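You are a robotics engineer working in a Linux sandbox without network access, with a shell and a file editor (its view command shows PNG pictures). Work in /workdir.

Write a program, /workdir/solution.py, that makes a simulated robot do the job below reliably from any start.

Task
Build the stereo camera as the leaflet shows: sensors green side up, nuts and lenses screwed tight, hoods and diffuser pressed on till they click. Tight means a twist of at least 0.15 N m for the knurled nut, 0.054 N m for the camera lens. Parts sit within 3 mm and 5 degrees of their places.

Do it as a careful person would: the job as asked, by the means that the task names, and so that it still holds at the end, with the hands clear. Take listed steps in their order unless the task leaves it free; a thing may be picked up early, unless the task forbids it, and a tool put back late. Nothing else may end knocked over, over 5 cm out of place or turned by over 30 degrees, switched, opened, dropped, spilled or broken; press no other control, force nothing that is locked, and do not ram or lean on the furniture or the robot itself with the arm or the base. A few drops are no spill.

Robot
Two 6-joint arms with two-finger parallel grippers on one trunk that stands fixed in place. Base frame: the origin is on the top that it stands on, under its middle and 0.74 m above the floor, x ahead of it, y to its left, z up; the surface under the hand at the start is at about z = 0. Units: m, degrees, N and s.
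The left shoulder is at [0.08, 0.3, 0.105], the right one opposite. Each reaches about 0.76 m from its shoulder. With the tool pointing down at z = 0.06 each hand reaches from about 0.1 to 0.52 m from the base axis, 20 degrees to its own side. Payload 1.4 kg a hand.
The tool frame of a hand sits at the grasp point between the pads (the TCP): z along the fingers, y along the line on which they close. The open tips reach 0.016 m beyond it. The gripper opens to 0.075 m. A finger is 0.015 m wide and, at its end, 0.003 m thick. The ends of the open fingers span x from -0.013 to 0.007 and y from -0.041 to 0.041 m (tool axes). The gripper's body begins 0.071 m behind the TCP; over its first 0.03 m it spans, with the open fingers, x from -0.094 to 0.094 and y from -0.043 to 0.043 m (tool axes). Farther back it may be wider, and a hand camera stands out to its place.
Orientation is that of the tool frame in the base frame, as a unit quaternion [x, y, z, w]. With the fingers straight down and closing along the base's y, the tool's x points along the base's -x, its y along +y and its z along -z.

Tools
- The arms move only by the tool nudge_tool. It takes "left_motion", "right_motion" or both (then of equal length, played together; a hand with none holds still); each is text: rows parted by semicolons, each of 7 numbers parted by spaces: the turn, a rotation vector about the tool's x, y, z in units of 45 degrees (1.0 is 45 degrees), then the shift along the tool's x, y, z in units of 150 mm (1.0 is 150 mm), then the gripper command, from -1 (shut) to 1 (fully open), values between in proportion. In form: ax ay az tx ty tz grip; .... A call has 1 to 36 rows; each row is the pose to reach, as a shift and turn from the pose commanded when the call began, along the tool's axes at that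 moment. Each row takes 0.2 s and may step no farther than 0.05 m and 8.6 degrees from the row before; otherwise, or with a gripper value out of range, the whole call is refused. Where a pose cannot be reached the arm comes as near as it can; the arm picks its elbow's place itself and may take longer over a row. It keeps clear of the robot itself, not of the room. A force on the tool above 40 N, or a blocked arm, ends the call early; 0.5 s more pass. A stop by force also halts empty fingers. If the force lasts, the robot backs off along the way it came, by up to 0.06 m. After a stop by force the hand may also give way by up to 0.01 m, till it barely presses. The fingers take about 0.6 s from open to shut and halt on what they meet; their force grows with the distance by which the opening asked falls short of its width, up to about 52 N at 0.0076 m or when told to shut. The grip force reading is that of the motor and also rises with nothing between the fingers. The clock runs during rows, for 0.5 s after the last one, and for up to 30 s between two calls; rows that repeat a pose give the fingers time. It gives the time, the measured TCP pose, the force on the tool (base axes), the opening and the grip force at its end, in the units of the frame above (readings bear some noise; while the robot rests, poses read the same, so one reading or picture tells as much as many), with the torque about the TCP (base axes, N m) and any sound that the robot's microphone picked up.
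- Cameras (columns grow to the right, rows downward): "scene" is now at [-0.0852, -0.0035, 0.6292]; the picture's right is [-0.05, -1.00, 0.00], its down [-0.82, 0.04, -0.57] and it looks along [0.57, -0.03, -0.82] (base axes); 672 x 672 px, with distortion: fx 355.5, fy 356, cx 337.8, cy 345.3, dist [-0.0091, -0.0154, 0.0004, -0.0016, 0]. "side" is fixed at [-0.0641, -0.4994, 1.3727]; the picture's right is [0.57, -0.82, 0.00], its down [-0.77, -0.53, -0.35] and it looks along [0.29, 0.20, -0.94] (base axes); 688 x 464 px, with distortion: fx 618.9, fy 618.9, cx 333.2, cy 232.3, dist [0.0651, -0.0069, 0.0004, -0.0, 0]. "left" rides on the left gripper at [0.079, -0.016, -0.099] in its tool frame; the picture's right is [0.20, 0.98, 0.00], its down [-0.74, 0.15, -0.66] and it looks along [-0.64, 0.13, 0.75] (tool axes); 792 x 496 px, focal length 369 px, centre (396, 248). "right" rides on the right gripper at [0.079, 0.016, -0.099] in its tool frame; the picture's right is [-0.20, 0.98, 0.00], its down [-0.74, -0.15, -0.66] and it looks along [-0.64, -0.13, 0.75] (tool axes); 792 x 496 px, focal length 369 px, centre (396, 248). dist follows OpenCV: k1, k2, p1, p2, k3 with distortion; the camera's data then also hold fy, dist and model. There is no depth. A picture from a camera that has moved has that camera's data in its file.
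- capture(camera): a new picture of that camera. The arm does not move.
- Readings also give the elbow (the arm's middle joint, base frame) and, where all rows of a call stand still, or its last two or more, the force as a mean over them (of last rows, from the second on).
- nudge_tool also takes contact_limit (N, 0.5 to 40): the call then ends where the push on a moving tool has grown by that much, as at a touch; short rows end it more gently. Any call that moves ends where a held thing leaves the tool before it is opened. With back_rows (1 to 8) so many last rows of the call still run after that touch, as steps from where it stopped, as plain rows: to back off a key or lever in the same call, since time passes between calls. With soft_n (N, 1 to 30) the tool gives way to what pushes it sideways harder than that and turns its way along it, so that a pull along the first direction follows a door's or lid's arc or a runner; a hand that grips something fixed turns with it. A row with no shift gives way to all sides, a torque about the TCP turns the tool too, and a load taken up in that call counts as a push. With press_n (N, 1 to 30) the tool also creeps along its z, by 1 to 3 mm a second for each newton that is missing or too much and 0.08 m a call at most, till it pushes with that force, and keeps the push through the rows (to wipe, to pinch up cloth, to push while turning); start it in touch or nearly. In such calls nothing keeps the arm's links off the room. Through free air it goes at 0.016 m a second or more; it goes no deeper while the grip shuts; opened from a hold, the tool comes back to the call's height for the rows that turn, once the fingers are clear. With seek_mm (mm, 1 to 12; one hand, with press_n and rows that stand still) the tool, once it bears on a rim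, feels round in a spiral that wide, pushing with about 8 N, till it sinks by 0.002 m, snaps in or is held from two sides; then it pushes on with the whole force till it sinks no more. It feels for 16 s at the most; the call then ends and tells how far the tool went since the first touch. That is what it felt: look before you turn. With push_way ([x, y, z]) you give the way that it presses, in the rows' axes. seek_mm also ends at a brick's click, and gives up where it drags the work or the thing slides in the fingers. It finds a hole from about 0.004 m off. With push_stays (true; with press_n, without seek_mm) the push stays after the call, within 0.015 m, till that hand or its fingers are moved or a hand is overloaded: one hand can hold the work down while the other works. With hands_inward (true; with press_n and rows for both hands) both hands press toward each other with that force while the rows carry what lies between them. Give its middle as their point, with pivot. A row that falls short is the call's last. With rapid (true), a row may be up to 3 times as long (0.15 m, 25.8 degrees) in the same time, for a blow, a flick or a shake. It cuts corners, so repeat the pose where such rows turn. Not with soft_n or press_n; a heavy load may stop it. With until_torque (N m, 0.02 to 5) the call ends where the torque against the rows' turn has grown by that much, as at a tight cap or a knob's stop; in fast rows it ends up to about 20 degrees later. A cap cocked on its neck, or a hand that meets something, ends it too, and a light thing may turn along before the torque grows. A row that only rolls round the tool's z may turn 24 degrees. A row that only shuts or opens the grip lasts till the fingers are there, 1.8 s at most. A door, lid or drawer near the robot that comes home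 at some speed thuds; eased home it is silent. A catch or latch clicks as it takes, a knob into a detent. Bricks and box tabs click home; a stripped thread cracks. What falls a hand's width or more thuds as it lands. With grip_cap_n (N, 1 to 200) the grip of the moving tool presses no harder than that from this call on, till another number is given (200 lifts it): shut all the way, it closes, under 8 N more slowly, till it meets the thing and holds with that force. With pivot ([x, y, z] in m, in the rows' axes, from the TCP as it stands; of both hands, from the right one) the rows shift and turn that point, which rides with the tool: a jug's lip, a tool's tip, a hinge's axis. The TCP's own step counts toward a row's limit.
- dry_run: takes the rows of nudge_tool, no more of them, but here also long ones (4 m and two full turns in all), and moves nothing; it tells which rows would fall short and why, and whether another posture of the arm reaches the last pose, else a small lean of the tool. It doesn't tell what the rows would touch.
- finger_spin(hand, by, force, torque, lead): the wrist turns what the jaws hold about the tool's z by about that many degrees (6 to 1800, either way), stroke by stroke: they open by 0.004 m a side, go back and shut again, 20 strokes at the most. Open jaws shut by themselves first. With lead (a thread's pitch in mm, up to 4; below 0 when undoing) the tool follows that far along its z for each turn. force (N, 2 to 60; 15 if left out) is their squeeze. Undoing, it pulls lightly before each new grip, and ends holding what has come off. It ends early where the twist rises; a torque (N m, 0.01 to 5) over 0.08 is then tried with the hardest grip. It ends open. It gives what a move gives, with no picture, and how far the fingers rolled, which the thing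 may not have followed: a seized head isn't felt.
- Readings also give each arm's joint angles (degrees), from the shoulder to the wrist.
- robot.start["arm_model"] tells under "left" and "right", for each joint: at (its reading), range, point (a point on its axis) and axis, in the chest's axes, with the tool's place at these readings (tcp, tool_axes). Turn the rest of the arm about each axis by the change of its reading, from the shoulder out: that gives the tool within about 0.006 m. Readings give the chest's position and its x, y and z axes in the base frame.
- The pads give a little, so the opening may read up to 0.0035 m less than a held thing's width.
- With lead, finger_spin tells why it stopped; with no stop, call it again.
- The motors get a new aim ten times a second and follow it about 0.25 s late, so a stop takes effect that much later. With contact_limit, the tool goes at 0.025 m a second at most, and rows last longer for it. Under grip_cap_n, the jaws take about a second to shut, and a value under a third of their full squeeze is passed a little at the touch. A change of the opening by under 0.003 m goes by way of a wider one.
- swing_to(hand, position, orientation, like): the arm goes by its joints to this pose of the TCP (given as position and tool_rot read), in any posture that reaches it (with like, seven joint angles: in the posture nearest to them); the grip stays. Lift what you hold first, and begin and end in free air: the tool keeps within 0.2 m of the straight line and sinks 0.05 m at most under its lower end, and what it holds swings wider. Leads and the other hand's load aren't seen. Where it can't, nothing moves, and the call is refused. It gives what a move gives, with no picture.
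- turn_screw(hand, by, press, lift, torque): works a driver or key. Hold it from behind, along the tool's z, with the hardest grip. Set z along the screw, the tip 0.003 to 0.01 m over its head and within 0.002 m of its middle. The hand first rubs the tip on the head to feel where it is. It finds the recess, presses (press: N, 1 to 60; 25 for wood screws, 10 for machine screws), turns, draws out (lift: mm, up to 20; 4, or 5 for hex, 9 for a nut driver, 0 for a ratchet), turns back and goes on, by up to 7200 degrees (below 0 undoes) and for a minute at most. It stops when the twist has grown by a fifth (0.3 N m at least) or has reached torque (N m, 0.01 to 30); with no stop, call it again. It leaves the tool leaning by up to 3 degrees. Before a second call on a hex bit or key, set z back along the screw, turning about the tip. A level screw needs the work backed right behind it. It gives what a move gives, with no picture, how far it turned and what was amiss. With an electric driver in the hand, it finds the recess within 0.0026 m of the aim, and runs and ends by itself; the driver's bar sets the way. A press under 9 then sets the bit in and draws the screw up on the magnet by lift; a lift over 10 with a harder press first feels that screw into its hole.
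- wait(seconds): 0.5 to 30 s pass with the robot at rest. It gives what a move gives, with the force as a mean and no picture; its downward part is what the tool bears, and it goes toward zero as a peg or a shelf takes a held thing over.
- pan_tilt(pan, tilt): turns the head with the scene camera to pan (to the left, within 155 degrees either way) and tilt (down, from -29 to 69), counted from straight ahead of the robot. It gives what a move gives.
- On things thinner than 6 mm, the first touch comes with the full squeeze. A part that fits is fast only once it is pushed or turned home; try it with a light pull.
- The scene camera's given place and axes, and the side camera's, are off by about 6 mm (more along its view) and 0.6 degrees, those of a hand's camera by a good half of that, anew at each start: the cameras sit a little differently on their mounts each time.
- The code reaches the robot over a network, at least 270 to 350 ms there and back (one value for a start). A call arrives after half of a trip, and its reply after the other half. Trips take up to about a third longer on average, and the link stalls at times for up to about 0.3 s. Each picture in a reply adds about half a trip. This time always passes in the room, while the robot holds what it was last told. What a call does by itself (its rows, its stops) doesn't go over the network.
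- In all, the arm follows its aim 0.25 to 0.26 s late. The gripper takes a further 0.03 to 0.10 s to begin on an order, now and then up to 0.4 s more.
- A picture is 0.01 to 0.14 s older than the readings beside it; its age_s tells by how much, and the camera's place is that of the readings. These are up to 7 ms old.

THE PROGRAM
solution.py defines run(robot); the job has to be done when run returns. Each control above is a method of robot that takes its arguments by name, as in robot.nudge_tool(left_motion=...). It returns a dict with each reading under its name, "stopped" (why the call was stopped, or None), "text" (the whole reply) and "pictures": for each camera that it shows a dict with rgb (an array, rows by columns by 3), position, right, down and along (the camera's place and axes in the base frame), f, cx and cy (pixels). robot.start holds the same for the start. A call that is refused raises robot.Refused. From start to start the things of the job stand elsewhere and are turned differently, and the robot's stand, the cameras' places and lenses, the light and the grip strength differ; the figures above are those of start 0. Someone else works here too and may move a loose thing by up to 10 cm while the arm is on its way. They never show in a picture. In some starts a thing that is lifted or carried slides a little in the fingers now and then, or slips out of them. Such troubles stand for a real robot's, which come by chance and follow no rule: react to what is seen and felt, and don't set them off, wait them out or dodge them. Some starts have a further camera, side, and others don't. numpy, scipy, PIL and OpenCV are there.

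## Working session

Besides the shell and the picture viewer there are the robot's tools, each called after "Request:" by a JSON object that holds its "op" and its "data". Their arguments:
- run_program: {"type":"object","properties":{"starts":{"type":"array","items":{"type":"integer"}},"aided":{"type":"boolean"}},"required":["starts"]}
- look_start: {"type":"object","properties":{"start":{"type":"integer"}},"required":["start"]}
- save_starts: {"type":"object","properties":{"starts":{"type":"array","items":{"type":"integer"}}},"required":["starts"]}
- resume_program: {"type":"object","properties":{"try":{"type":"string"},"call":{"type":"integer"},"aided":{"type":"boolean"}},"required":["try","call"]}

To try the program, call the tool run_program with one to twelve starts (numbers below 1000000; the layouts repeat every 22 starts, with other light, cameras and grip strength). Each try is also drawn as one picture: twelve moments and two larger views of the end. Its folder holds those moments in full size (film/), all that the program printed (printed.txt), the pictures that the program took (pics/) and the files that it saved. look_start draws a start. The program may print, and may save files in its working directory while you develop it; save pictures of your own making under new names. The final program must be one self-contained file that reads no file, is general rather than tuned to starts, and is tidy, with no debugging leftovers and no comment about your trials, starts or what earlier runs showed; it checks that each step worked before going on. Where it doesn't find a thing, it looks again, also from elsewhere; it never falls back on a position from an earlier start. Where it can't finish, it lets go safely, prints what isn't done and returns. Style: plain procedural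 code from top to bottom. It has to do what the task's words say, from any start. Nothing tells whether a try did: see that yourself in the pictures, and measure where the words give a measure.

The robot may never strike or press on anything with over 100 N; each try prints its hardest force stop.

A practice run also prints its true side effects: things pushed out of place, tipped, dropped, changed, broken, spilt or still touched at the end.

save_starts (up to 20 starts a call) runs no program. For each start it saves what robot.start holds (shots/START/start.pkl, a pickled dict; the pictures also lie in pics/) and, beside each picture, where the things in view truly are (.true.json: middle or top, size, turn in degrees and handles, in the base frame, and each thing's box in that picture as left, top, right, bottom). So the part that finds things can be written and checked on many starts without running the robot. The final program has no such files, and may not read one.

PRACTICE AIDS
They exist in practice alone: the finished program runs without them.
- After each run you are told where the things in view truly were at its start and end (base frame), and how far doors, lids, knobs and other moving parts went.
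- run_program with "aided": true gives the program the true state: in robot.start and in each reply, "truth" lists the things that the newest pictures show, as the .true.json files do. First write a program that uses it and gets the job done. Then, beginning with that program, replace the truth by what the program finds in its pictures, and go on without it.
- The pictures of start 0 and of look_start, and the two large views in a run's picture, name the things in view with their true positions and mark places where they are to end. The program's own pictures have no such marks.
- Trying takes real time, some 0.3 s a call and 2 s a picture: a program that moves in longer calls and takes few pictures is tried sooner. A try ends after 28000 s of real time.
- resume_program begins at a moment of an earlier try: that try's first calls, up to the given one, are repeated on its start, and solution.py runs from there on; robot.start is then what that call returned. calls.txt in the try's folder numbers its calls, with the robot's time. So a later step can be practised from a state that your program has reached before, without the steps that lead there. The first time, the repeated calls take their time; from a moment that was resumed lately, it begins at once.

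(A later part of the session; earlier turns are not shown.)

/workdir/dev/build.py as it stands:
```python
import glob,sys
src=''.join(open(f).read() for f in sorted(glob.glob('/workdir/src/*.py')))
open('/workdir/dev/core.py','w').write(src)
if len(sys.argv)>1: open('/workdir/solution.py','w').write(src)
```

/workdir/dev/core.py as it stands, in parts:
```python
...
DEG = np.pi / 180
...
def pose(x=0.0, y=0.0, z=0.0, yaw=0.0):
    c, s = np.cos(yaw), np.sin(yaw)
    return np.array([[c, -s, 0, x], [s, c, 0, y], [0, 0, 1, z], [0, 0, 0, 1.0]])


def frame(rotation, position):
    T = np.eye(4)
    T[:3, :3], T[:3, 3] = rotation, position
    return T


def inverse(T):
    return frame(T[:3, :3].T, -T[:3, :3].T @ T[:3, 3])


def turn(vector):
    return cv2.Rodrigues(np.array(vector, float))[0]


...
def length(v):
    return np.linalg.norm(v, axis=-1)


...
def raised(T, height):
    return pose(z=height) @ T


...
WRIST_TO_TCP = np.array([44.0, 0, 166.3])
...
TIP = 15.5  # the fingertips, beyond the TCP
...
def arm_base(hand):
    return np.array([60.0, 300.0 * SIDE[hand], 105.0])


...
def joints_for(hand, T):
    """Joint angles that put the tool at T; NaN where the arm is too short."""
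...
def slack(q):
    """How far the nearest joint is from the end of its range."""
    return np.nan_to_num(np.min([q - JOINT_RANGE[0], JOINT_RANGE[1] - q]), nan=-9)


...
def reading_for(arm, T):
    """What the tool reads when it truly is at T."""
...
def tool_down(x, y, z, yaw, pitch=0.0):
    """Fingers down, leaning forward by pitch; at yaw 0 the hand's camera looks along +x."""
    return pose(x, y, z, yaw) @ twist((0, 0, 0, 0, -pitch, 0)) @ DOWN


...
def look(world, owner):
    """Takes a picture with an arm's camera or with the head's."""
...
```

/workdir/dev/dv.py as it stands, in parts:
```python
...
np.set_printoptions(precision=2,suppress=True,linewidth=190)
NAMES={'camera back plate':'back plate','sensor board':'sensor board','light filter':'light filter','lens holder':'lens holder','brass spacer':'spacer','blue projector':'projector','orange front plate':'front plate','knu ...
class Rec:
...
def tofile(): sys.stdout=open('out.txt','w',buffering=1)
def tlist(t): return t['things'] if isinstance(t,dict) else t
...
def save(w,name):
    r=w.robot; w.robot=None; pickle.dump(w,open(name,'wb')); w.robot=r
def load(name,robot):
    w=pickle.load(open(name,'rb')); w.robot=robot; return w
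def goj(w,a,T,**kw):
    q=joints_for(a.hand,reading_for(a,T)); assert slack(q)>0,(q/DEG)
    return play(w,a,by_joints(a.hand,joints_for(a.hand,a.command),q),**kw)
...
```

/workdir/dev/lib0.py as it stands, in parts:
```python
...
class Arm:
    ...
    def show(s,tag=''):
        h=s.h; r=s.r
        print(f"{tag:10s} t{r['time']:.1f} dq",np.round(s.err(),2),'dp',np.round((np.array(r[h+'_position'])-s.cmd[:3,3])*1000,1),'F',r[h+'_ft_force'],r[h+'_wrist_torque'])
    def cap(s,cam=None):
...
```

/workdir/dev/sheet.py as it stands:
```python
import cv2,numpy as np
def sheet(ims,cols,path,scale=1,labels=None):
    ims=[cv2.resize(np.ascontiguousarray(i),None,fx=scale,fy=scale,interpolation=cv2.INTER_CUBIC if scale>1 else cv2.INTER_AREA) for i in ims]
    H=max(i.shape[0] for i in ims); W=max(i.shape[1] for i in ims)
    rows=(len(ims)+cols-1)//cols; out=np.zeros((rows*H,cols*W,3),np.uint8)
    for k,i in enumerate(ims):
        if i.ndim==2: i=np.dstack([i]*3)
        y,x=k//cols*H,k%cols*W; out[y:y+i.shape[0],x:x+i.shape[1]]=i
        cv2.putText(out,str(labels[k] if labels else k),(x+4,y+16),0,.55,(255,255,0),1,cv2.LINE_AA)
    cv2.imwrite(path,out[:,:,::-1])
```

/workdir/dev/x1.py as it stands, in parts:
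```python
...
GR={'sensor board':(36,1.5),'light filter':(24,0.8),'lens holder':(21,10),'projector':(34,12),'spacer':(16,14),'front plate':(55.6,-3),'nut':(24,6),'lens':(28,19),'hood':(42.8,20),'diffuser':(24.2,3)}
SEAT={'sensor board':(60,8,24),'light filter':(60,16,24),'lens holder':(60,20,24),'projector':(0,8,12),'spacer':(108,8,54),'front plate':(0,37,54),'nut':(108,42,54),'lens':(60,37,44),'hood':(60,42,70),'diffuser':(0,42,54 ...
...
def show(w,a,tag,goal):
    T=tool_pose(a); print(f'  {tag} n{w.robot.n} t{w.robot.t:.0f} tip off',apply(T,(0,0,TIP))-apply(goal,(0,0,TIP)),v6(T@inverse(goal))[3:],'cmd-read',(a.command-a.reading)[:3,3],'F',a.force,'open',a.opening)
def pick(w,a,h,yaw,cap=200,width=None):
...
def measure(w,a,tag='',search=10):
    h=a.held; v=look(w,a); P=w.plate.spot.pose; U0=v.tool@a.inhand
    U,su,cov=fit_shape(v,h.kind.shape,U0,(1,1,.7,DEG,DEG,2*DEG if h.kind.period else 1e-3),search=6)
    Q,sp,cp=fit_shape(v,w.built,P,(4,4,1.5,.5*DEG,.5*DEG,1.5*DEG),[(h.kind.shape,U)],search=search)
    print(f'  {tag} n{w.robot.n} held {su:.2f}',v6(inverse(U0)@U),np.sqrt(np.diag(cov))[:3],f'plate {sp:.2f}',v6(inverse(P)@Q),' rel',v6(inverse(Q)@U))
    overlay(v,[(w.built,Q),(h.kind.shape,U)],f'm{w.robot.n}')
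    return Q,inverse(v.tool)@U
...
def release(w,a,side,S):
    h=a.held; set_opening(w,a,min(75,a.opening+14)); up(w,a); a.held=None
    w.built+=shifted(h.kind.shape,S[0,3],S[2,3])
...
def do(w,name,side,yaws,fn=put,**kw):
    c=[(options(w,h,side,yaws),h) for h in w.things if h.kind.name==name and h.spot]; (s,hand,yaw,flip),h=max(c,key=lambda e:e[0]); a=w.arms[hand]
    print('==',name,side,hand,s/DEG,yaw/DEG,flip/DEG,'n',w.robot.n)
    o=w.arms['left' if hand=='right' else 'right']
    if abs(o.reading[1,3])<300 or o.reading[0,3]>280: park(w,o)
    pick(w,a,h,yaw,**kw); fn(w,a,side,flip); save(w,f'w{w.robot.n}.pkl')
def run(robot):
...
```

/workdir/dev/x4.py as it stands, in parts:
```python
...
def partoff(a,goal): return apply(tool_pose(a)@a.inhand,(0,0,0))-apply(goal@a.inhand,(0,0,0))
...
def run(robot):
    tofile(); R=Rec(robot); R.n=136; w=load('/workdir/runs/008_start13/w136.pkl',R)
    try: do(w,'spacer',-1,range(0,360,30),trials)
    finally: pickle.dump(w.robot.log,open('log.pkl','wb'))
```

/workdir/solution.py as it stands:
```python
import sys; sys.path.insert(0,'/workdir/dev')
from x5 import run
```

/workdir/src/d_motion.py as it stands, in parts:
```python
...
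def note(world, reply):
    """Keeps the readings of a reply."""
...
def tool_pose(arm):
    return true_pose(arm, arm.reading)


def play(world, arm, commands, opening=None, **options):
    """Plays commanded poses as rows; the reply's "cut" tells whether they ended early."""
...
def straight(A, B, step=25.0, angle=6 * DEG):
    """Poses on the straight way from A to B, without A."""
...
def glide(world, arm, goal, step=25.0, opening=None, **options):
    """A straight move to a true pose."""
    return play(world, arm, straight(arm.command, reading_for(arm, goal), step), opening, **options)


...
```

```bash
cd /workdir/dev; cat >> ../src/d_motion.py <<'E'


def leaned(hand, T, angle):
    """T leaned forward about the TCP, away from the arm's base."""
    out = (T[:3, 3] - T[:3, :3] @ WRIST_TO_TCP - arm_base(hand))[:2]
    return frame(turn(angle * np.r_[out[1], -out[0], 0] / length(out)) @ T[:3, :3], T[:3, 3])


def within_reach(arm, T, most=45 * DEG):
    """T, leaned forward as little as lets the arm get there; None if that does not help."""
    for angle in np.arange(0, most, 3 * DEG):
        if slack(joints_for(arm.hand, reading_for(arm, leaned(arm.hand, T, angle)))) > 0:
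            return leaned(arm.hand, T, angle)
    return None
E
python build.py; cat > x5.py <<'E'
import x1
from x1 import *
from x4 import partoff
def up(w,a,z=105):
    T=tool_pose(a)
    if T[2,3]<z: play(w,a,[reading_for(a,within_reach(a,U)) for U in straight(T,raised(T,z-T[2,3]),8)])
def goj2(w,a,T,**kw): return goj(w,a,within_reach(a,T),**kw)
x1.up=up; x1.goj=goj2
def options(w,h,side,yaws):
    out=[]; x,z,top=SEAT[h.kind.name]; wd,tip=GR[h.kind.name]
    for hand,a in w.arms.items():
        for yaw in yaws:
            for flip in (np.arange(0,360,(h.kind.period or 15*DEG)/DEG)*DEG):
                rel=tool_down(0,0,tip+TIP,yaw*DEG); A=raised(h.spot.pose@rel,h.kind.height-tip+8); B=w.plate.spot.pose@pose(side*x,0,top+7,flip)@rel
                qs=[joints_for(hand,reading_for(a,T)) for T in (A,B)]
                out.append((min(slack(np.array(qs)),6*DEG)-.05*sum(abs(np.nan_to_num(q[5])) for q in qs),hand,yaw*DEG,flip))
    return max(out)
x1.options=options
def hover(w,a,side,flip,gap=3):
    h=a.held; x,z,top=SEAT[h.kind.name]; S=pose(side*x,0,z,flip); lift=top-z+gap
    g=w.plate.spot.pose@raised(S,lift)@inverse(a.inhand)
    goj2(w,a,raised(g,max(20,105-g[2,3]))); glide(w,a,raised(g,4))
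    for i in range(2):
        Q,ih=measure(w,a,'hover'); a.inhand=ih; g=Q@raised(S,lift)@inverse(ih); glide(w,a,raised(g,1-i),step=1.5); show(w,a,'hov',g)
    return Q,S,g,lift
def put(w,a,side,flip):
    Q,S,g,lift=hover(w,a,side,flip); d=min(9,lift+2)
    glide(w,a,raised(g,-d),step=1); o=partoff(a,raised(g,-3)); print('  entered',o,a.force)
    if o[2]>-2: play(w,a,[a.command]*2,press_n=3,seek_mm=4)
    else: glide(w,a,raised(g,-lift-2),step=5)
    print('  seat',partoff(a,raised(g,-lift)),a.force); measure(w,a,'seated',0); release(w,a,side,S)
def run(robot):
    tofile(); R=Rec(robot); R.n=136; w=load('/workdir/runs/008_start13/w136.pkl',R)
    for e in w.plate.kind.shape+w.built[:len(w.plate.kind.shape)]: pass
    try:
        do(w,'spacer',-1,range(0,360,30),put); do(w,'spacer',1,range(0,360,30),put); do(w,'front plate',0,(0,180),put)
    finally: pickle.dump(w.robot.log,open('log.pkl','wb'))
E
sed -i 's/x4/x5/' ../solution.py; sed -i "s/print('   !!',s.n,k,r.get('stopped'),extra)/print('   !!',s.n,k,r.get('stopped'),{a:b for a,b in extra.items() if not a.startswith('stop')})/; s/a!='taken' and/a not in('taken','stops so far') and/" dv.py
```

```text
(no output)
```

Request:
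{"op": "resume_program", "data": {"try": "008_start13", "call": 136}}

```text
start 13: the program ran to its end; ended at 286 s after 67 calls; force stops 0; side effects: none; picture: runs/011_start13/film.png
truly, at the start (base frame, m): camera back plate middle [0.376, 0.136, 0.027], turned -93.0 degrees; sensor board middle [0.543, 0.423, 0.004], turned 53.0 degrees; light filter middle [0.329, 0.385, 0.016], turned -68.0 degrees; lens holder middle [0.244, 0.306, 0.012], turned -14.0 degrees; brass spacer middle [0.469, 0.31, 0.015], turned 29.0 degrees; light filter middle [0.356, 0.316, 0.016], turned -68.0 degrees; lens holder middle [0.31, 0.518, 0.012], turned -32.0 degrees; brass spacer middle [0.49, -0.074, 0.015], turned 149.0 degrees; blue projector middle [0.495, 0.258, 0.023], turned 61.0 degrees; orange front plate middle [0.276, 0.133, 0.019], turned -87.0 degrees; knurled nut middle [0.207, 0.133, 0.008], turned 87.0 degrees; camera lens middle [0.474, -0.028, 0.017], turned -144.0 degrees; lens hood middle [0.31, -0.272, 0.018], turned -125.0 degrees; knurled nut middle [0.44, -0.083, 0.008], turned 127.0 degrees; camera lens middle [0.247, -0.153, 0.017], turned -40.0 degrees; lens hood middle [0.457, -0.182, 0.018], turned 127.0 degrees
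truly, at the end (base frame, m): camera back plate middle [0.377, 0.136, 0.027], turned -93.0 degrees; sensor board middle [0.543, 0.423, 0.004], turned 53.0 degrees; light filter middle [0.329, 0.385, 0.016], turned -68.0 degrees; lens holder middle [0.374, 0.076, 0.032], turned -93.0 degrees; brass spacer middle [0.382, 0.244, 0.023], turned 20.0 degrees; sensor board middle [0.374, 0.076, 0.012], turned 87.0 degrees; light filter middle [0.373, 0.076, 0.018], turned -93.0 degrees; lens holder middle [0.31, 0.518, 0.012], turned -32.0 degrees; brass spacer middle [0.37, 0.028, 0.023], turned 155.0 degrees; blue projector middle [0.377, 0.136, 0.031], turned 177.0 degrees; orange front plate middle [0.376, 0.135, 0.044], turned -93.0 degrees; knurled nut middle [0.207, 0.133, 0.008], turned 87.0 degrees; camera lens middle [0.474, -0.028, 0.017], turned -144.0 degrees; lens hood middle [0.31, -0.272, 0.018], turned -125.0 degrees; knurled nut middle [0.44, -0.083, 0.008], turned 127.0 degrees; camera lens middle [0.247, -0.153, 0.017], turned -40.0 degrees
```

```bash
cd /workdir/runs/011_start13; cut -c1-200 out.txt | grep -v -E "refit|at grasp|shut"; ls *.pkl *.png
```

```text
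== spacer -1 left 5.6204427736865865 330.0 119.99999999999999 n 136
 close spacer 0.8902439024390244 [-0.62 -0.76 -0.13  0.11  0.   -0.  ]
 gripped 1.0 [-0.24  0.33  0.57  0.17  0.21 -0.  ]
  hover n149 held 0.98 [-0.31  0.12  0.43 -0.06  0.07  0.  ] [0.19 0.08 0.33] plate 0.77 [ 1.78 -1.19  0.97  0.11 -0.13 -0.03]  rel [-111.92    0.64   60.39   -0.12    0.26  120.12]
  hov n150 t192 tip off [0.6  2.45 0.33] [0.12 0.25 0.12] cmd-read [-0.65 -2.38  0.63] F [0.  0.5 0.3] open 13.899999999999999
  hover n151 held 1.00 [ 0.04 -0.01  0.07 -0.08 -0.22  0.  ] [0.19 0.08 0.33] plate 0.77 [ 1.86 -1.06  0.82  0.09 -0.14  0.03]  rel [-110.37    0.64   58.1     0.1    -0.01  120.07]
  hov n152 t193 tip off [-0.09  1.73  0.16] [0.27 0.11 0.06] cmd-read [ 0.07 -1.64 -0.17] F [-0.4 -0.3 -0.1] open 13.899999999999999
  entered [ 0.23  1.25 -5.11] [0.9 0.3 0.8]
  seat [-0.38  0.63 -0.33] [ 1.5  0.5 -0.8]
  seated n155 held 0.93 [ 0.03 -0.04 -0.18  0.03  0.02  0.  ] [0.2  0.08 0.38] plate 0.63 [ 0.06 -0.53 -0.54 -0.   -0.1  -0.08]  rel [-106.92   -0.7     9.12    0.05   -0.19  120.16]
== spacer 1 right -7.633277250173204 330.0 254.99999999999997 n 157
 close spacer 0.9620253164556962 [-0.73  0.22 -0.37 -0.08  0.32  0.  ]
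 gripped 0.9512195121951219 [-1.05 -0.85  0.38  0.3   0.54 -0.  ]
  hover n173 held 0.95 [ 0.03  0.12 -0.14  0.41  0.03 -0.  ] [0.16 0.16 0.36] plate 0.72 [ 0.9   1.71  0.44 -0.72  0.36 -0.17]  rel [ 108.38    0.89   61.11    1.19   -0.16 -105.  ]
  hov n174 t226 tip off [ 0.19  0.37 -0.78] [-0.34  0.25  0.06] cmd-read [-0.24 -0.47  1.75] F [-1.  -0.8 -0.7] open 13.899999999999999
  hover n175 held 0.95 [-0.04  0.03  0.04  0.12 -0.02  0.  ] [0.17 0.16 0.36] plate 0.72 [ 1.04  2.04  0.39 -0.81  0.34 -0.12]  rel [ 107.81    1.21   56.6     0.45   -0.47 -105.1 ]
  hov n176 t228 tip off [ 0.02  0.6  -1.33] [-0.38  0.06 -0.1 ] cmd-read [-0.03 -0.71  1.3 ] F [-0.3  0.1  0.7] open 13.899999999999999
  entered [-0.21  0.04 -0.38] [0.9 1.1 3.2]
   !! 178 nudge_tool stopped in row 2 (right hand): it sank and bears again, or is held from two sides; the commanded pose is now the measured one {'the right tool went since the first touch': [-0.002
  seat [-3.61  1.83  0.06] [ 0.1 -1.   1. ]
  seated n179 held 0.88 [ 0.17  0.09 -0.17  0.03  0.08 -0.  ] [0.18 0.19 0.43] plate 0.74 [0.03 0.99 0.84 0.21 0.14 0.03]  rel [ 107.8    -1.1     6.98    0.81   -2.04 -105.48]
== front plate 0 left 0.6224590774765901 0.0 0.0 n 181
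 close front plate 0.9365942028985508 [-0.35  0.24  0.2  -0.06  0.13 -0.13]
 gripped 0.9307958477508651 [-0.57  0.04  0.37 -0.17  0.07  0.07]
  hover n195 held 0.92 [-0.07 -0.02  0.05 -0.03 -0.01 -0.01] [0.11 0.04 0.14] plate 0.00 [0. 0. 0. 0. 0. 0.]  rel [ 0.26 -0.58 57.17 -0.44 -0.07  0.24]
  hov n196 t276 tip off [-1.48  0.18 -2.18] [0.07 0.42 0.31] cmd-read [ 1.39 -0.15  3.1 ] F [ 0.2  0.7 -1.1] open 55.7
  hover n197 held 0.92 [ 0.01  0.    0.   -0.02 -0.    0.  ] [0.11 0.04 0.14] plate 0.00 [0. 0. 0. 0. 0. 0.]  rel [-0.1  -0.75 55.12 -0.5  -0.04  0.25]
  hov n198 t277 tip off [-0.95  0.56 -2.65] [-0.01  0.36  0.31] cmd-read [ 0.88 -0.55  2.6 ] F [ 1.1 -0.5 -0.6] open 55.7
  entered [-0.84  0.81 -8.53] [ 0.6 -0.5 -1.5]
  seat [0.55 0.19 4.33] [ 1.2 -1.4  6.4]
  seated n201 held 0.89 [ 0.07  0.   -0.14 -0.12 -1.8  -0.09] [0.11 0.04 0.14] plate 0.00 [0. 0. 0. 0. 0. 0.]  rel [-0.2   1.34 41.53  0.17 -1.83  0.09]
film.png
g145.png
g169.png
g191.png
log.pkl
m149.png
m151.png
m155.png
m173.png
m175.png
m179.png
m195.png
m197.png
m201.png
w157.pkl
w181.pkl
w203.pkl
```

```bash
cd /workdir/dev; python - <<'E'
import cv2
from sheet import sheet
d='/workdir/runs/011_start13/'
fs=['m197.png','m201.png','m175.png','m179.png']
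sheet([cv2.imread(d+f)[:,:,::-1] for f in fs],2,'/workdir/view/a.png',0.55,fs)
E
```

```text
(no output)
```

View /workdir/view/a.png

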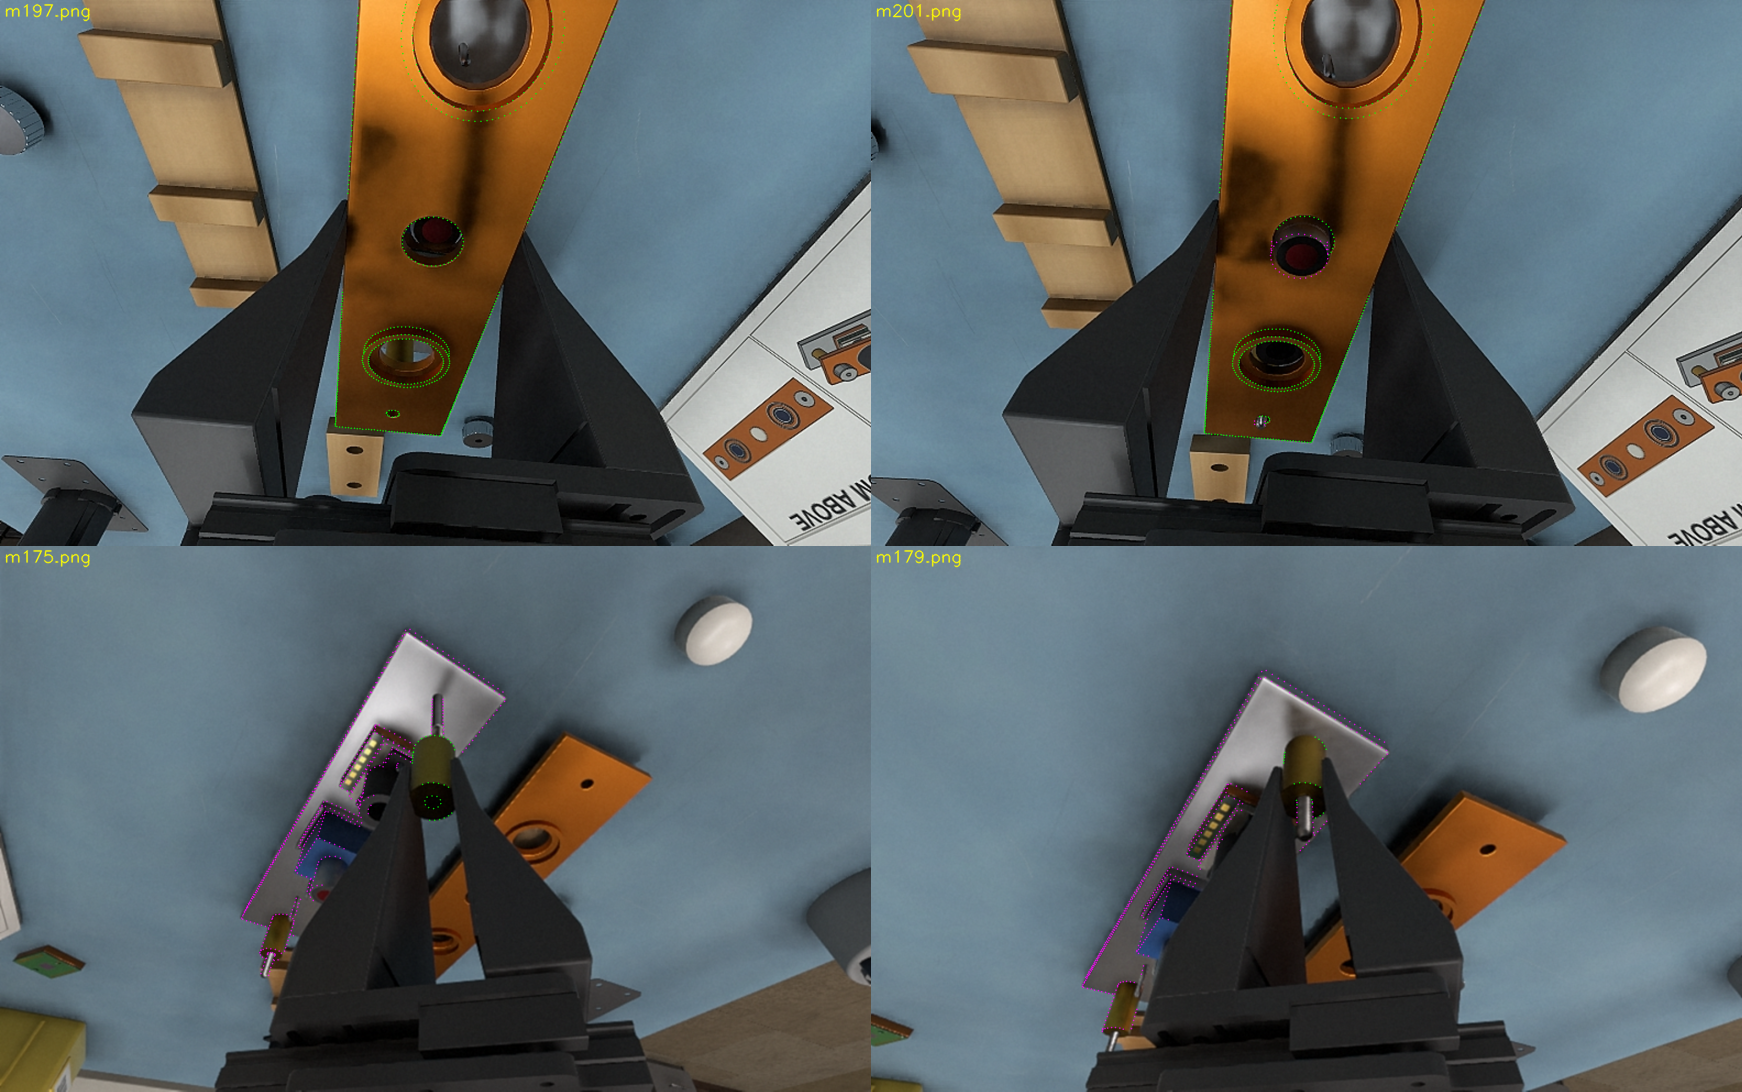

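```bash
cd /workdir/dev; cat > x6.py <<'E'
from x5 import *
def run(robot):
    tofile(); R=Rec(robot); R.n=203; w=load('/workdir/runs/011_start13/w203.pkl',R); a=w.arms['left']; ims=[]
    for x,y,z,yaw,p in [(330,200,100,0,20),(330,70,100,-10,20)]:
        goj(w,a,tool_down(x,y,z,yaw*DEG,p*DEG)); v=look(w,a); ims.append(v.rgb[::-1,::-1])
        print([t for t in tlist(R.truth) if 'front' in t['name']])
    from sheet import sheet
    sheet(ims,1,'/workdir/view/a.png',1.5)
E
sed -i 's/x5/x6/' ../solution.py
```

```text
(no output)
```

Request:
{"op": "resume_program", "data": {"try": "011_start13", "call": 203, "aided": true}}

```text
start 13: the program ran to its end; ended at 291 s after 4 calls; force stops 0; side effects: none; picture: runs/012_start13/film.png
truly, at the start (base frame, m): camera back plate middle [0.376, 0.136, 0.027], turned -93.0 degrees; sensor board middle [0.543, 0.423, 0.004], turned 53.0 degrees; light filter middle [0.329, 0.385, 0.016], turned -68.0 degrees; lens holder middle [0.244, 0.306, 0.012], turned -14.0 degrees; brass spacer middle [0.469, 0.31, 0.015], turned 29.0 degrees; light filter middle [0.356, 0.316, 0.016], turned -68.0 degrees; lens holder middle [0.31, 0.518, 0.012], turned -32.0 degrees; brass spacer middle [0.49, -0.074, 0.015], turned 149.0 degrees; blue projector middle [0.495, 0.258, 0.023], turned 61.0 degrees; orange front plate middle [0.276, 0.133, 0.019], turned -87.0 degrees; knurled nut middle [0.207, 0.133, 0.008], turned 87.0 degrees; camera lens middle [0.474, -0.028, 0.017], turned -144.0 degrees; lens hood middle [0.31, -0.272, 0.018], turned -125.0 degrees; knurled nut middle [0.44, -0.083, 0.008], turned 127.0 degrees; camera lens middle [0.247, -0.153, 0.017], turned -40.0 degrees; lens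 hood middle [0.457, -0.182, 0.018], turned 127.0 degrees
truly, at the end (base frame, m): camera back plate middle [0.377, 0.136, 0.027], turned -93.0 degrees; sensor board middle [0.543, 0.423, 0.004], turned 53.0 degrees; light filter middle [0.329, 0.385, 0.016], turned -68.0 degrees; lens holder middle [0.374, 0.076, 0.032], turned -93.0 degrees; brass spacer middle [0.382, 0.244, 0.023], turned 20.0 degrees; sensor board middle [0.374, 0.076, 0.012], turned 87.0 degrees; light filter middle [0.373, 0.076, 0.018], turned -93.0 degrees; lens holder middle [0.31, 0.518, 0.012], turned -32.0 degrees; brass spacer middle [0.37, 0.028, 0.023], turned 155.0 degrees; blue projector middle [0.377, 0.136, 0.031], turned 177.0 degrees; orange front plate middle [0.376, 0.135, 0.044], turned -93.0 degrees; knurled nut middle [0.207, 0.133, 0.008], turned 87.0 degrees; camera lens middle [0.474, -0.028, 0.017], turned -144.0 degrees; lens hood middle [0.31, -0.272, 0.018], turned -125.0 degrees; knurled nut middle [0.44, -0.083, 0.008], turned 127.0 degrees; camera lens middle [0.247, -0.153, 0.017], turned -40.0 degrees
```

```bash
cat /workdir/runs/012_start13/out.txt
```

```text
[{'name': 'orange front plate', 'centre': [0.376, 0.135, 0.044], 'size': [0.252, 0.056, 0.009], 'yaw': -93.0, 'tilt': 14, 'foot_top_z': [0.032, 0.057]}]
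[{'name': 'orange front plate', 'centre': [0.376, 0.135, 0.044], 'size': [0.252, 0.056, 0.009], 'yaw': -93.0, 'tilt': 14, 'foot_top_z': [0.032, 0.057]}]
```

View /workdir/view/a.png

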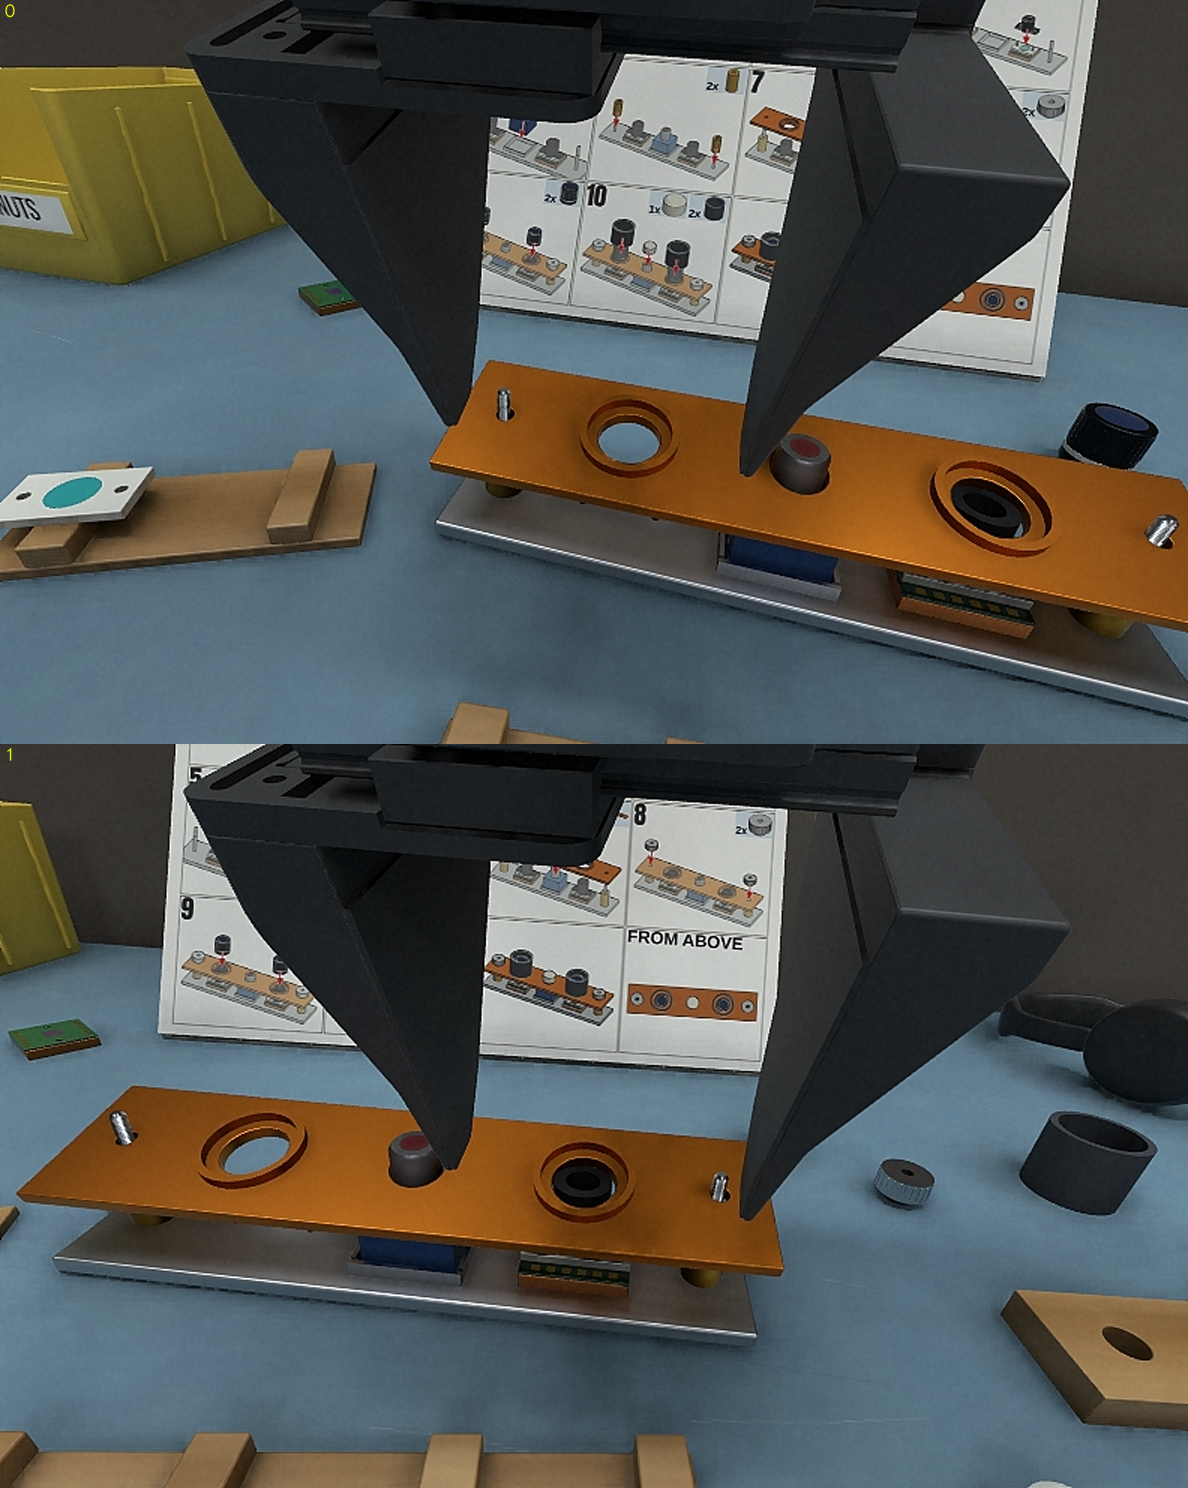

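```bash
cd /workdir/dev; cat > x6.py <<'E'
from x5 import *
def putfront(w,a,side,flip):
    S=pose(0,0,37,flip); g=w.plate.spot.pose@raised(S,22)@inverse(a.inhand)
    goj2(w,a,raised(g,25)@pose(y=-50)); glide(w,a,g@pose(y=-50))
    Q,a.inhand=measure(w,a,'aside'); g=Q@S@inverse(a.inhand)
    glide(w,a,raised(g,22),step=8)
    for z,st in ((19,1),(12,1),(4,1),(-3,1)):
        glide(w,a,raised(g,z),step=st); o=v6(inverse(Q@S)@tool_pose(a)@a.inhand); print('  z',z,o,a.force)
        if o[2]>z+5: play(w,a,[a.command]*2,press_n=3,seek_mm=3); print('  seek',v6(inverse(Q@S)@tool_pose(a)@a.inhand),a.force)
    measure(w,a,'seated',0); release(w,a,side,S)
def state(w,a,Q,S,tag):
    o=v6(inverse(Q@S)@tool_pose(a)@a.inhand); print(f'  {tag} n{w.robot.n} t{w.robot.t:.0f}',o,'F',a.force,'M',w.robot.last.get(a.hand+'_wrist_torque'),'open',a.opening,'q6',joints_for(a.hand,a.reading)[5]/DEG)
def tr(w,name):
    look(w,w.head); print('   truth',[(t['name'],t['centre'],t['yaw'],t['tilt']) for t in tlist(w.robot.truth) if (name in t['name'] and t['centre'][2]>.03) or 'back' in t['name']])
def putnut(w,a,side,flip):
    Q,S,g,lift=hover(w,a,side,flip)
    glide(w,a,raised(g,-9),step=1); state(w,a,Q,S,'entered'); tr(w,'nut'); w.Q,w.S=Q,S; save(w,f'w{w.robot.n}.pkl')
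    for i in range(3):
        r=note(w,w.robot.finger_spin(hand=a.hand,by=360,lead=1.0)); state(w,a,Q,S,'spin'); print(r['text'][:300]); tr(w,'nut')
def run(robot):
    tofile(); R=Rec(robot); R.n=181; w=load('/workdir/runs/011_start13/w181.pkl',R)
    try:
        do(w,'front plate',0,(0,180),putfront); tr(w,'front'); save(w,f'w{w.robot.n}.pkl')
        do(w,'nut',-1,range(0,360,30),putnut)
    finally: pickle.dump(w.robot.log,open('log.pkl','wb'))
E
```

```text
(no output)
```

Request:
{"op": "resume_program", "data": {"try": "011_start13", "call": 181, "aided": true}}

```text
start 13: the program ran to its end; ended at 378 s after 51 calls; force stops 0; side effects: none; picture: runs/013_start13/film.png
truly, at the start (base frame, m): camera back plate middle [0.376, 0.136, 0.027], turned -93.0 degrees; sensor board middle [0.543, 0.423, 0.004], turned 53.0 degrees; light filter middle [0.329, 0.385, 0.016], turned -68.0 degrees; lens holder middle [0.244, 0.306, 0.012], turned -14.0 degrees; brass spacer middle [0.469, 0.31, 0.015], turned 29.0 degrees; light filter middle [0.356, 0.316, 0.016], turned -68.0 degrees; lens holder middle [0.31, 0.518, 0.012], turned -32.0 degrees; brass spacer middle [0.49, -0.074, 0.015], turned 149.0 degrees; blue projector middle [0.495, 0.258, 0.023], turned 61.0 degrees; orange front plate middle [0.276, 0.133, 0.019], turned -87.0 degrees; knurled nut middle [0.207, 0.133, 0.008], turned 87.0 degrees; camera lens middle [0.474, -0.028, 0.017], turned -144.0 degrees; lens hood middle [0.31, -0.272, 0.018], turned -125.0 degrees; knurled nut middle [0.44, -0.083, 0.008], turned 127.0 degrees; camera lens middle [0.247, -0.153, 0.017], turned -40.0 degrees; lens hood middle [0.457, -0.182, 0.018], turned 127.0 degrees
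truly, at the end (base frame, m): camera back plate middle [0.377, 0.136, 0.027], turned -93.0 degrees; sensor board middle [0.543, 0.423, 0.004], turned 53.0 degrees; light filter middle [0.329, 0.385, 0.016], turned -68.0 degrees; lens holder middle [0.374, 0.076, 0.032], turned -93.0 degrees; brass spacer middle [0.382, 0.244, 0.023], turned 20.0 degrees; sensor board middle [0.374, 0.076, 0.012], turned 87.0 degrees; light filter middle [0.374, 0.076, 0.018], turned -93.0 degrees; lens holder middle [0.31, 0.518, 0.012], turned -32.0 degrees; brass spacer middle [0.37, 0.028, 0.023], turned 155.0 degrees; blue projector middle [0.392, 0.135, 0.031], turned 177.0 degrees; orange front plate middle [0.376, 0.136, 0.049], turned -93.0 degrees; knurled nut middle [0.356, 0.235, 0.047], turned -18.0 degrees; camera lens middle [0.474, -0.028, 0.017], turned -144.0 degrees; lens hood middle [0.31, -0.272, 0.018], turned -125.0 degrees; knurled nut middle [0.44, -0.083, 0.008], turned 127.0 degrees; camera lens middle [0.247, -0.153, 0.017], turned -40.0 degrees
```

```bash
cd /workdir/runs/013_start13; cut -c1-420 out.txt | grep -v -E "refit|at grasp|shut"; ls *.pkl *.png
```

```text
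== front plate 0 left 0.6224590774765901 0.0 0.0 n 181
 close front plate 0.9150090415913201 [-0.79  0.4   0.01 -0.18 -0.05  0.04]
 gripped 0.8844827586206897 [-0.31  0.82  0.02 -0.48 -0.13  0.08]
  aside n197 held 0.92 [-0.15 -0.    0.22 -0.03  0.09 -0.02] [0.12 0.04 0.16] plate 0.85 [-3.05 -0.57  2.41 -0.85  0.62  0.56]  rel [  1.31 -49.82  51.68   0.47  -0.78  -0.45]
  z 19 [ 2.12 -3.37 14.84 -0.28 -0.11 -0.03] [-2.   1.1 -1.6]
  z 12 [ 0.66 -1.93 12.7  -0.04 -0.18  0.13] [ 0.6 -0.4 -0.4]
  z 4 [ 0.46 -1.56  9.73  0.12 -0.18  0.14] [ 0.3 -1.7  5. ]
   !! 202 nudge_tool None {'the left tool went since the first touch': [-0.0004, -0.0004, -0.0006]}
  seek [ 2.66 -2.97  9.15  0.76  0.1   0.8 ] [ 0.5 -0.7  3.5]
  z -3 [ 3.7  -2.5   8.57  1.33 -0.13  0.32] [ 0.9 -0.3  7.4]
   !! 204 nudge_tool None {'the left tool went since the first touch': [0.0001, 0.0001, -0.0004]}
  seek [ 2.04 -1.87  8.37  1.82 -0.1  -0.48] [-0.1  0.1  3.4]
  seated n205 held 0.88 [ 0.28  0.19 -0.3   0.25  2.67 -0.07] [0.13 0.04 0.15] plate 0.74 [ 0.48  0.31 -0.43 -0.04 -0.29 -0.16]  rel [-0.32 -1.35 48.23  1.17  3.44  0.21]
   truth [('camera back plate', [0.377, 0.136, 0.027], -93.0, 0), ('orange front plate', [0.376, 0.135, 0.048], -93.0, 17)]
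== nut -1 left 5.27865714530072 239.99999999999997 209.99999999999997 n 208
 close nut 0.8902439024390244 [ 0.53 -0.24  0.13 -0.06 -0.    0.  ]
 gripped 0.9622641509433962 [ 0.65  0.03  0.47 -0.27 -0.37 -0.  ]
  hover n221 held 0.98 [-0.06 -0.08 -0.05 -0.42  0.33  0.  ] [0.14 0.22 0.27] plate 0.42 [ 0.27  1.05  0.29 -0.1  -0.12  0.08]  rel [-105.74   -7.24   71.34    0.17    1.59 -149.88]
  hov n222 t344 tip off [-8.79 -1.66  9.62] [ 0.27 -0.16  0.07] cmd-read [ 8.78  1.71 -8.61] F [-0.2 -0.1 -0.6] open 22.9
  hover n223 held 0.98 [-0.01  0.   -0.    0.03  0.09  0.  ] [0.14 0.22 0.27] plate 0.41 [ 0.8   0.61  1.71 -0.03  0.24  0.26]  rel [-106.62   -7.87   64.85    0.44    0.01 -150.09]
  hov n224 t346 tip off [-8.18 -1.37  7.62] [ 0.05 -0.09 -0.22] cmd-read [ 8.16  1.38 -7.62] F [ 2.1 -0.5  0.4] open 22.9
  entered n225 t349 [ 3.28  7.69 13.93 -0.11 -0.01  0.01] F [-0.8  0.3 -1. ] M [-0.02, -0.01, 0.0] open 22.9 q6 4.356295837280263
   truth [('camera back plate', [0.377, 0.136, 0.027], -93.0, 0), ('knurled nut', [0.376, 0.242, 0.065], 117.0, 0)]
  spin n227 t372 [ 4.36  6.13  8.21 -0.39 -1.1  70.41] F [-0.4  0.3  0.7] M [-0.03, 0.0, -0.01] open 0.0 q6 68.14767490033901
time: 371.7
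left_position: [0.3755, 0.244, 0.0733]
left_tool_rot: [-0.543, 0.839, 0.011, -0.027]
left_ft_force: [-0.4, 0.3, 0.7]
left_mean force: [-0.01, -0.08, 0.13]
left_wrist_torque: [-0.03, 0.0, -0.01]
left_opening: 0.0
left_grip_force: 41.7
left_joint angles: [2.4, 17.5, 0.0, 96.6, 69.1, 89.3, 
   truth [('camera back plate', [0.377, 0.136, 0.027], -93.0, 0), ('knurled nut', [0.356, 0.235, 0.047], -18.0, 17)]
  spin n229 t374 [ 4.36  6.13  8.21 -0.39 -1.1  70.41] F [ 0.1  0.9 -0.9] M [-0.01, 0.0, 0.0] open 0.0 q6 68.14767490033901
time: 374.5
left_position: [0.3755, 0.244, 0.0733]
left_tool_rot: [-0.543, 0.839, 0.011, -0.027]
left_ft_force: [0.1, 0.9, -0.9]
left_mean force: [0.15, -0.16, 0.05]
left_wrist_torque: [-0.01, 0.0, 0.0]
left_opening: 0.0
left_grip_force: 41.8
left_joint angles: [2.4, 17.5, 0.0, 96.6, 69.1, 89.3, 68.
   truth [('camera back plate', [0.377, 0.136, 0.027], -93.0, 0), ('knurled nut', [0.356, 0.235, 0.047], -18.0, 17)]
  spin n231 t377 [ 4.36  6.13  8.21 -0.39 -1.1  70.41] F [ 0.2 -0.1 -0.6] M [-0.01, 0.01, 0.0] open 0.0 q6 68.14767490033901
time: 377.2
left_position: [0.3755, 0.244, 0.0733]
left_tool_rot: [-0.543, 0.839, 0.011, -0.027]
left_ft_force: [0.2, -0.1, -0.6]
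left_mean force: [0.09, -0.04, -0.07]
left_wrist_torque: [-0.01, 0.01, 0.0]
left_opening: 0.0
left_grip_force: 41.7
left_joint angles: [2.4, 17.5, 0.0, 96.6, 69.1, 89.3, 
   truth [('camera back plate', [0.377, 0.136, 0.027], -93.0, 0), ('knurled nut', [0.356, 0.235, 0.047], -18.0, 17)]
film.png
g193.png
g217.png
log.pkl
m197.png
m205.png
m221.png
m223.png
w207.pkl
w208.pkl
w226.pkl
w232.pkl
```

```bash
cd /workdir/dev; python - <<'E'
from dv import *
from sheet import sheet
L=pickle.load(open('/workdir/runs/013_start13/log.pkl','rb'))
for i,(k,kw,r) in enumerate(L[:30]):
    if r.get('truth'): print(182+i,k,[(t['centre'],t['tilt']) for t in tlist(r['truth']) if 'proj' in t['name']],r.get('left_position'),r.get('left_ft_force'))
d='/workdir/runs/013_start13/'
fs=['m197.png','m205.png','m221.png']
sheet([cv2.imread(d+f)[:,:,::-1] for f in fs],2,'/workdir/view/a.png',0.55,fs)
E
```

```text
182 nudge_tool [([0.377, 0.136, 0.031], 0)] [0.2435, 0.3309, 0.1496] [0.0, -0.5, -0.6]
183 nudge_tool [([0.377, 0.136, 0.031], 0)] [0.2435, 0.3308, 0.1496] [-0.4, -0.3, -0.1]
184 nudge_tool [([0.377, 0.136, 0.031], 0)] [0.2789, 0.1403, 0.0996] [0.5, -0.3, 0.5]
185 capture [([0.377, 0.136, 0.031], 0)] None None
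186 nudge_tool [([0.377, 0.136, 0.031], 0)] [0.2804, 0.1384, 0.0462] [1.6, -0.8, 0.7]
187 capture [([0.377, 0.136, 0.031], 0)] None None
188 nudge_tool [([0.377, 0.136, 0.031], 0)] [0.2781, 0.1392, 0.0311] [-0.5, -0.4, 0.1]
189 nudge_tool [([0.377, 0.136, 0.031], 0)] [0.2785, 0.1392, 0.0271] [0.6, -0.4, 1.1]
190 nudge_tool [([0.377, 0.136, 0.031], 0)] [0.2786, 0.1398, 0.026] [-0.1, 0.7, -0.2]
191 nudge_tool [([0.377, 0.136, 0.031], 0)] [0.2798, 0.1389, 0.0274] [-0.9, 0.7, -0.6]
192 nudge_tool [([0.377, 0.136, 0.031], 0)] [0.2799, 0.1389, 0.0274] [-0.3, 0.1, 1.0]
193 capture [([0.377, 0.136, 0.031], 0)] None None
194 nudge_tool [([0.377, 0.136, 0.031], 0)] [0.2796, 0.1408, 0.0985] [-0.8, -0.4, -2.7]
195 nudge_tool [([0.377, 0.136, 0.031], 0)] [0.327, 0.1448, 0.0912] [-2.5, 0.6, -2.2]
196 nudge_tool [([0.377, 0.136, 0.031], 0)] [0.3293, 0.1429, 0.0681] [1.6, -0.7, -0.1]
197 capture [([0.377, 0.136, 0.031], 0)] None None
198 nudge_tool [([0.395, 0.135, 0.034], 55)] [0.3765, 0.1412, 0.0681] [-2.2, 0.5, -2.3]
199 nudge_tool [([0.395, 0.135, 0.034], 57)] [0.3764, 0.1396, 0.067] [-2.0, 1.1, -1.6]
200 nudge_tool [([0.395, 0.135, 0.033], 61)] [0.3778, 0.141, 0.0648] [0.6, -0.4, -0.4]
201 nudge_tool [([0.395, 0.135, 0.032], 67)] [0.3781, 0.1412, 0.0618] [0.3, -1.7, 5.0]
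202 nudge_tool [([0.393, 0.135, 0.031], 70)] [0.3765, 0.1391, 0.0612] [0.5, -0.7, 3.5]
203 nudge_tool [([0.393, 0.135, 0.031], 71)] [0.3768, 0.1381, 0.0605] [0.9, -0.3, 7.4]
204 nudge_tool [([0.392, 0.135, 0.031], 73)] [0.3774, 0.1397, 0.0602] [-0.1, 0.1, 3.4]
205 capture [([0.392, 0.135, 0.031], 73)] None None
206 nudge_tool [([0.392, 0.135, 0.031], 73)] [0.3753, 0.14, 0.0596] [0.2, -0.2, 1.2]
207 nudge_tool [([0.391, 0.135, 0.031], 73)] [0.3669, 0.1408, 0.1088] [-0.6, 1.0, -0.8]
208 capture [([0.391, 0.135, 0.031], 73)] None None
209 nudge_tool [([0.391, 0.135, 0.031], 73)] [0.2034, 0.1389, 0.1091] [1.3, -1.4, 0.3]
210 capture [([0.391, 0.135, 0.031], 73)] None None
211 nudge_tool [([0.391, 0.135, 0.031], 73)] [0.2027, 0.1386, 0.0502] [0.4, -0.3, 0.5]
```

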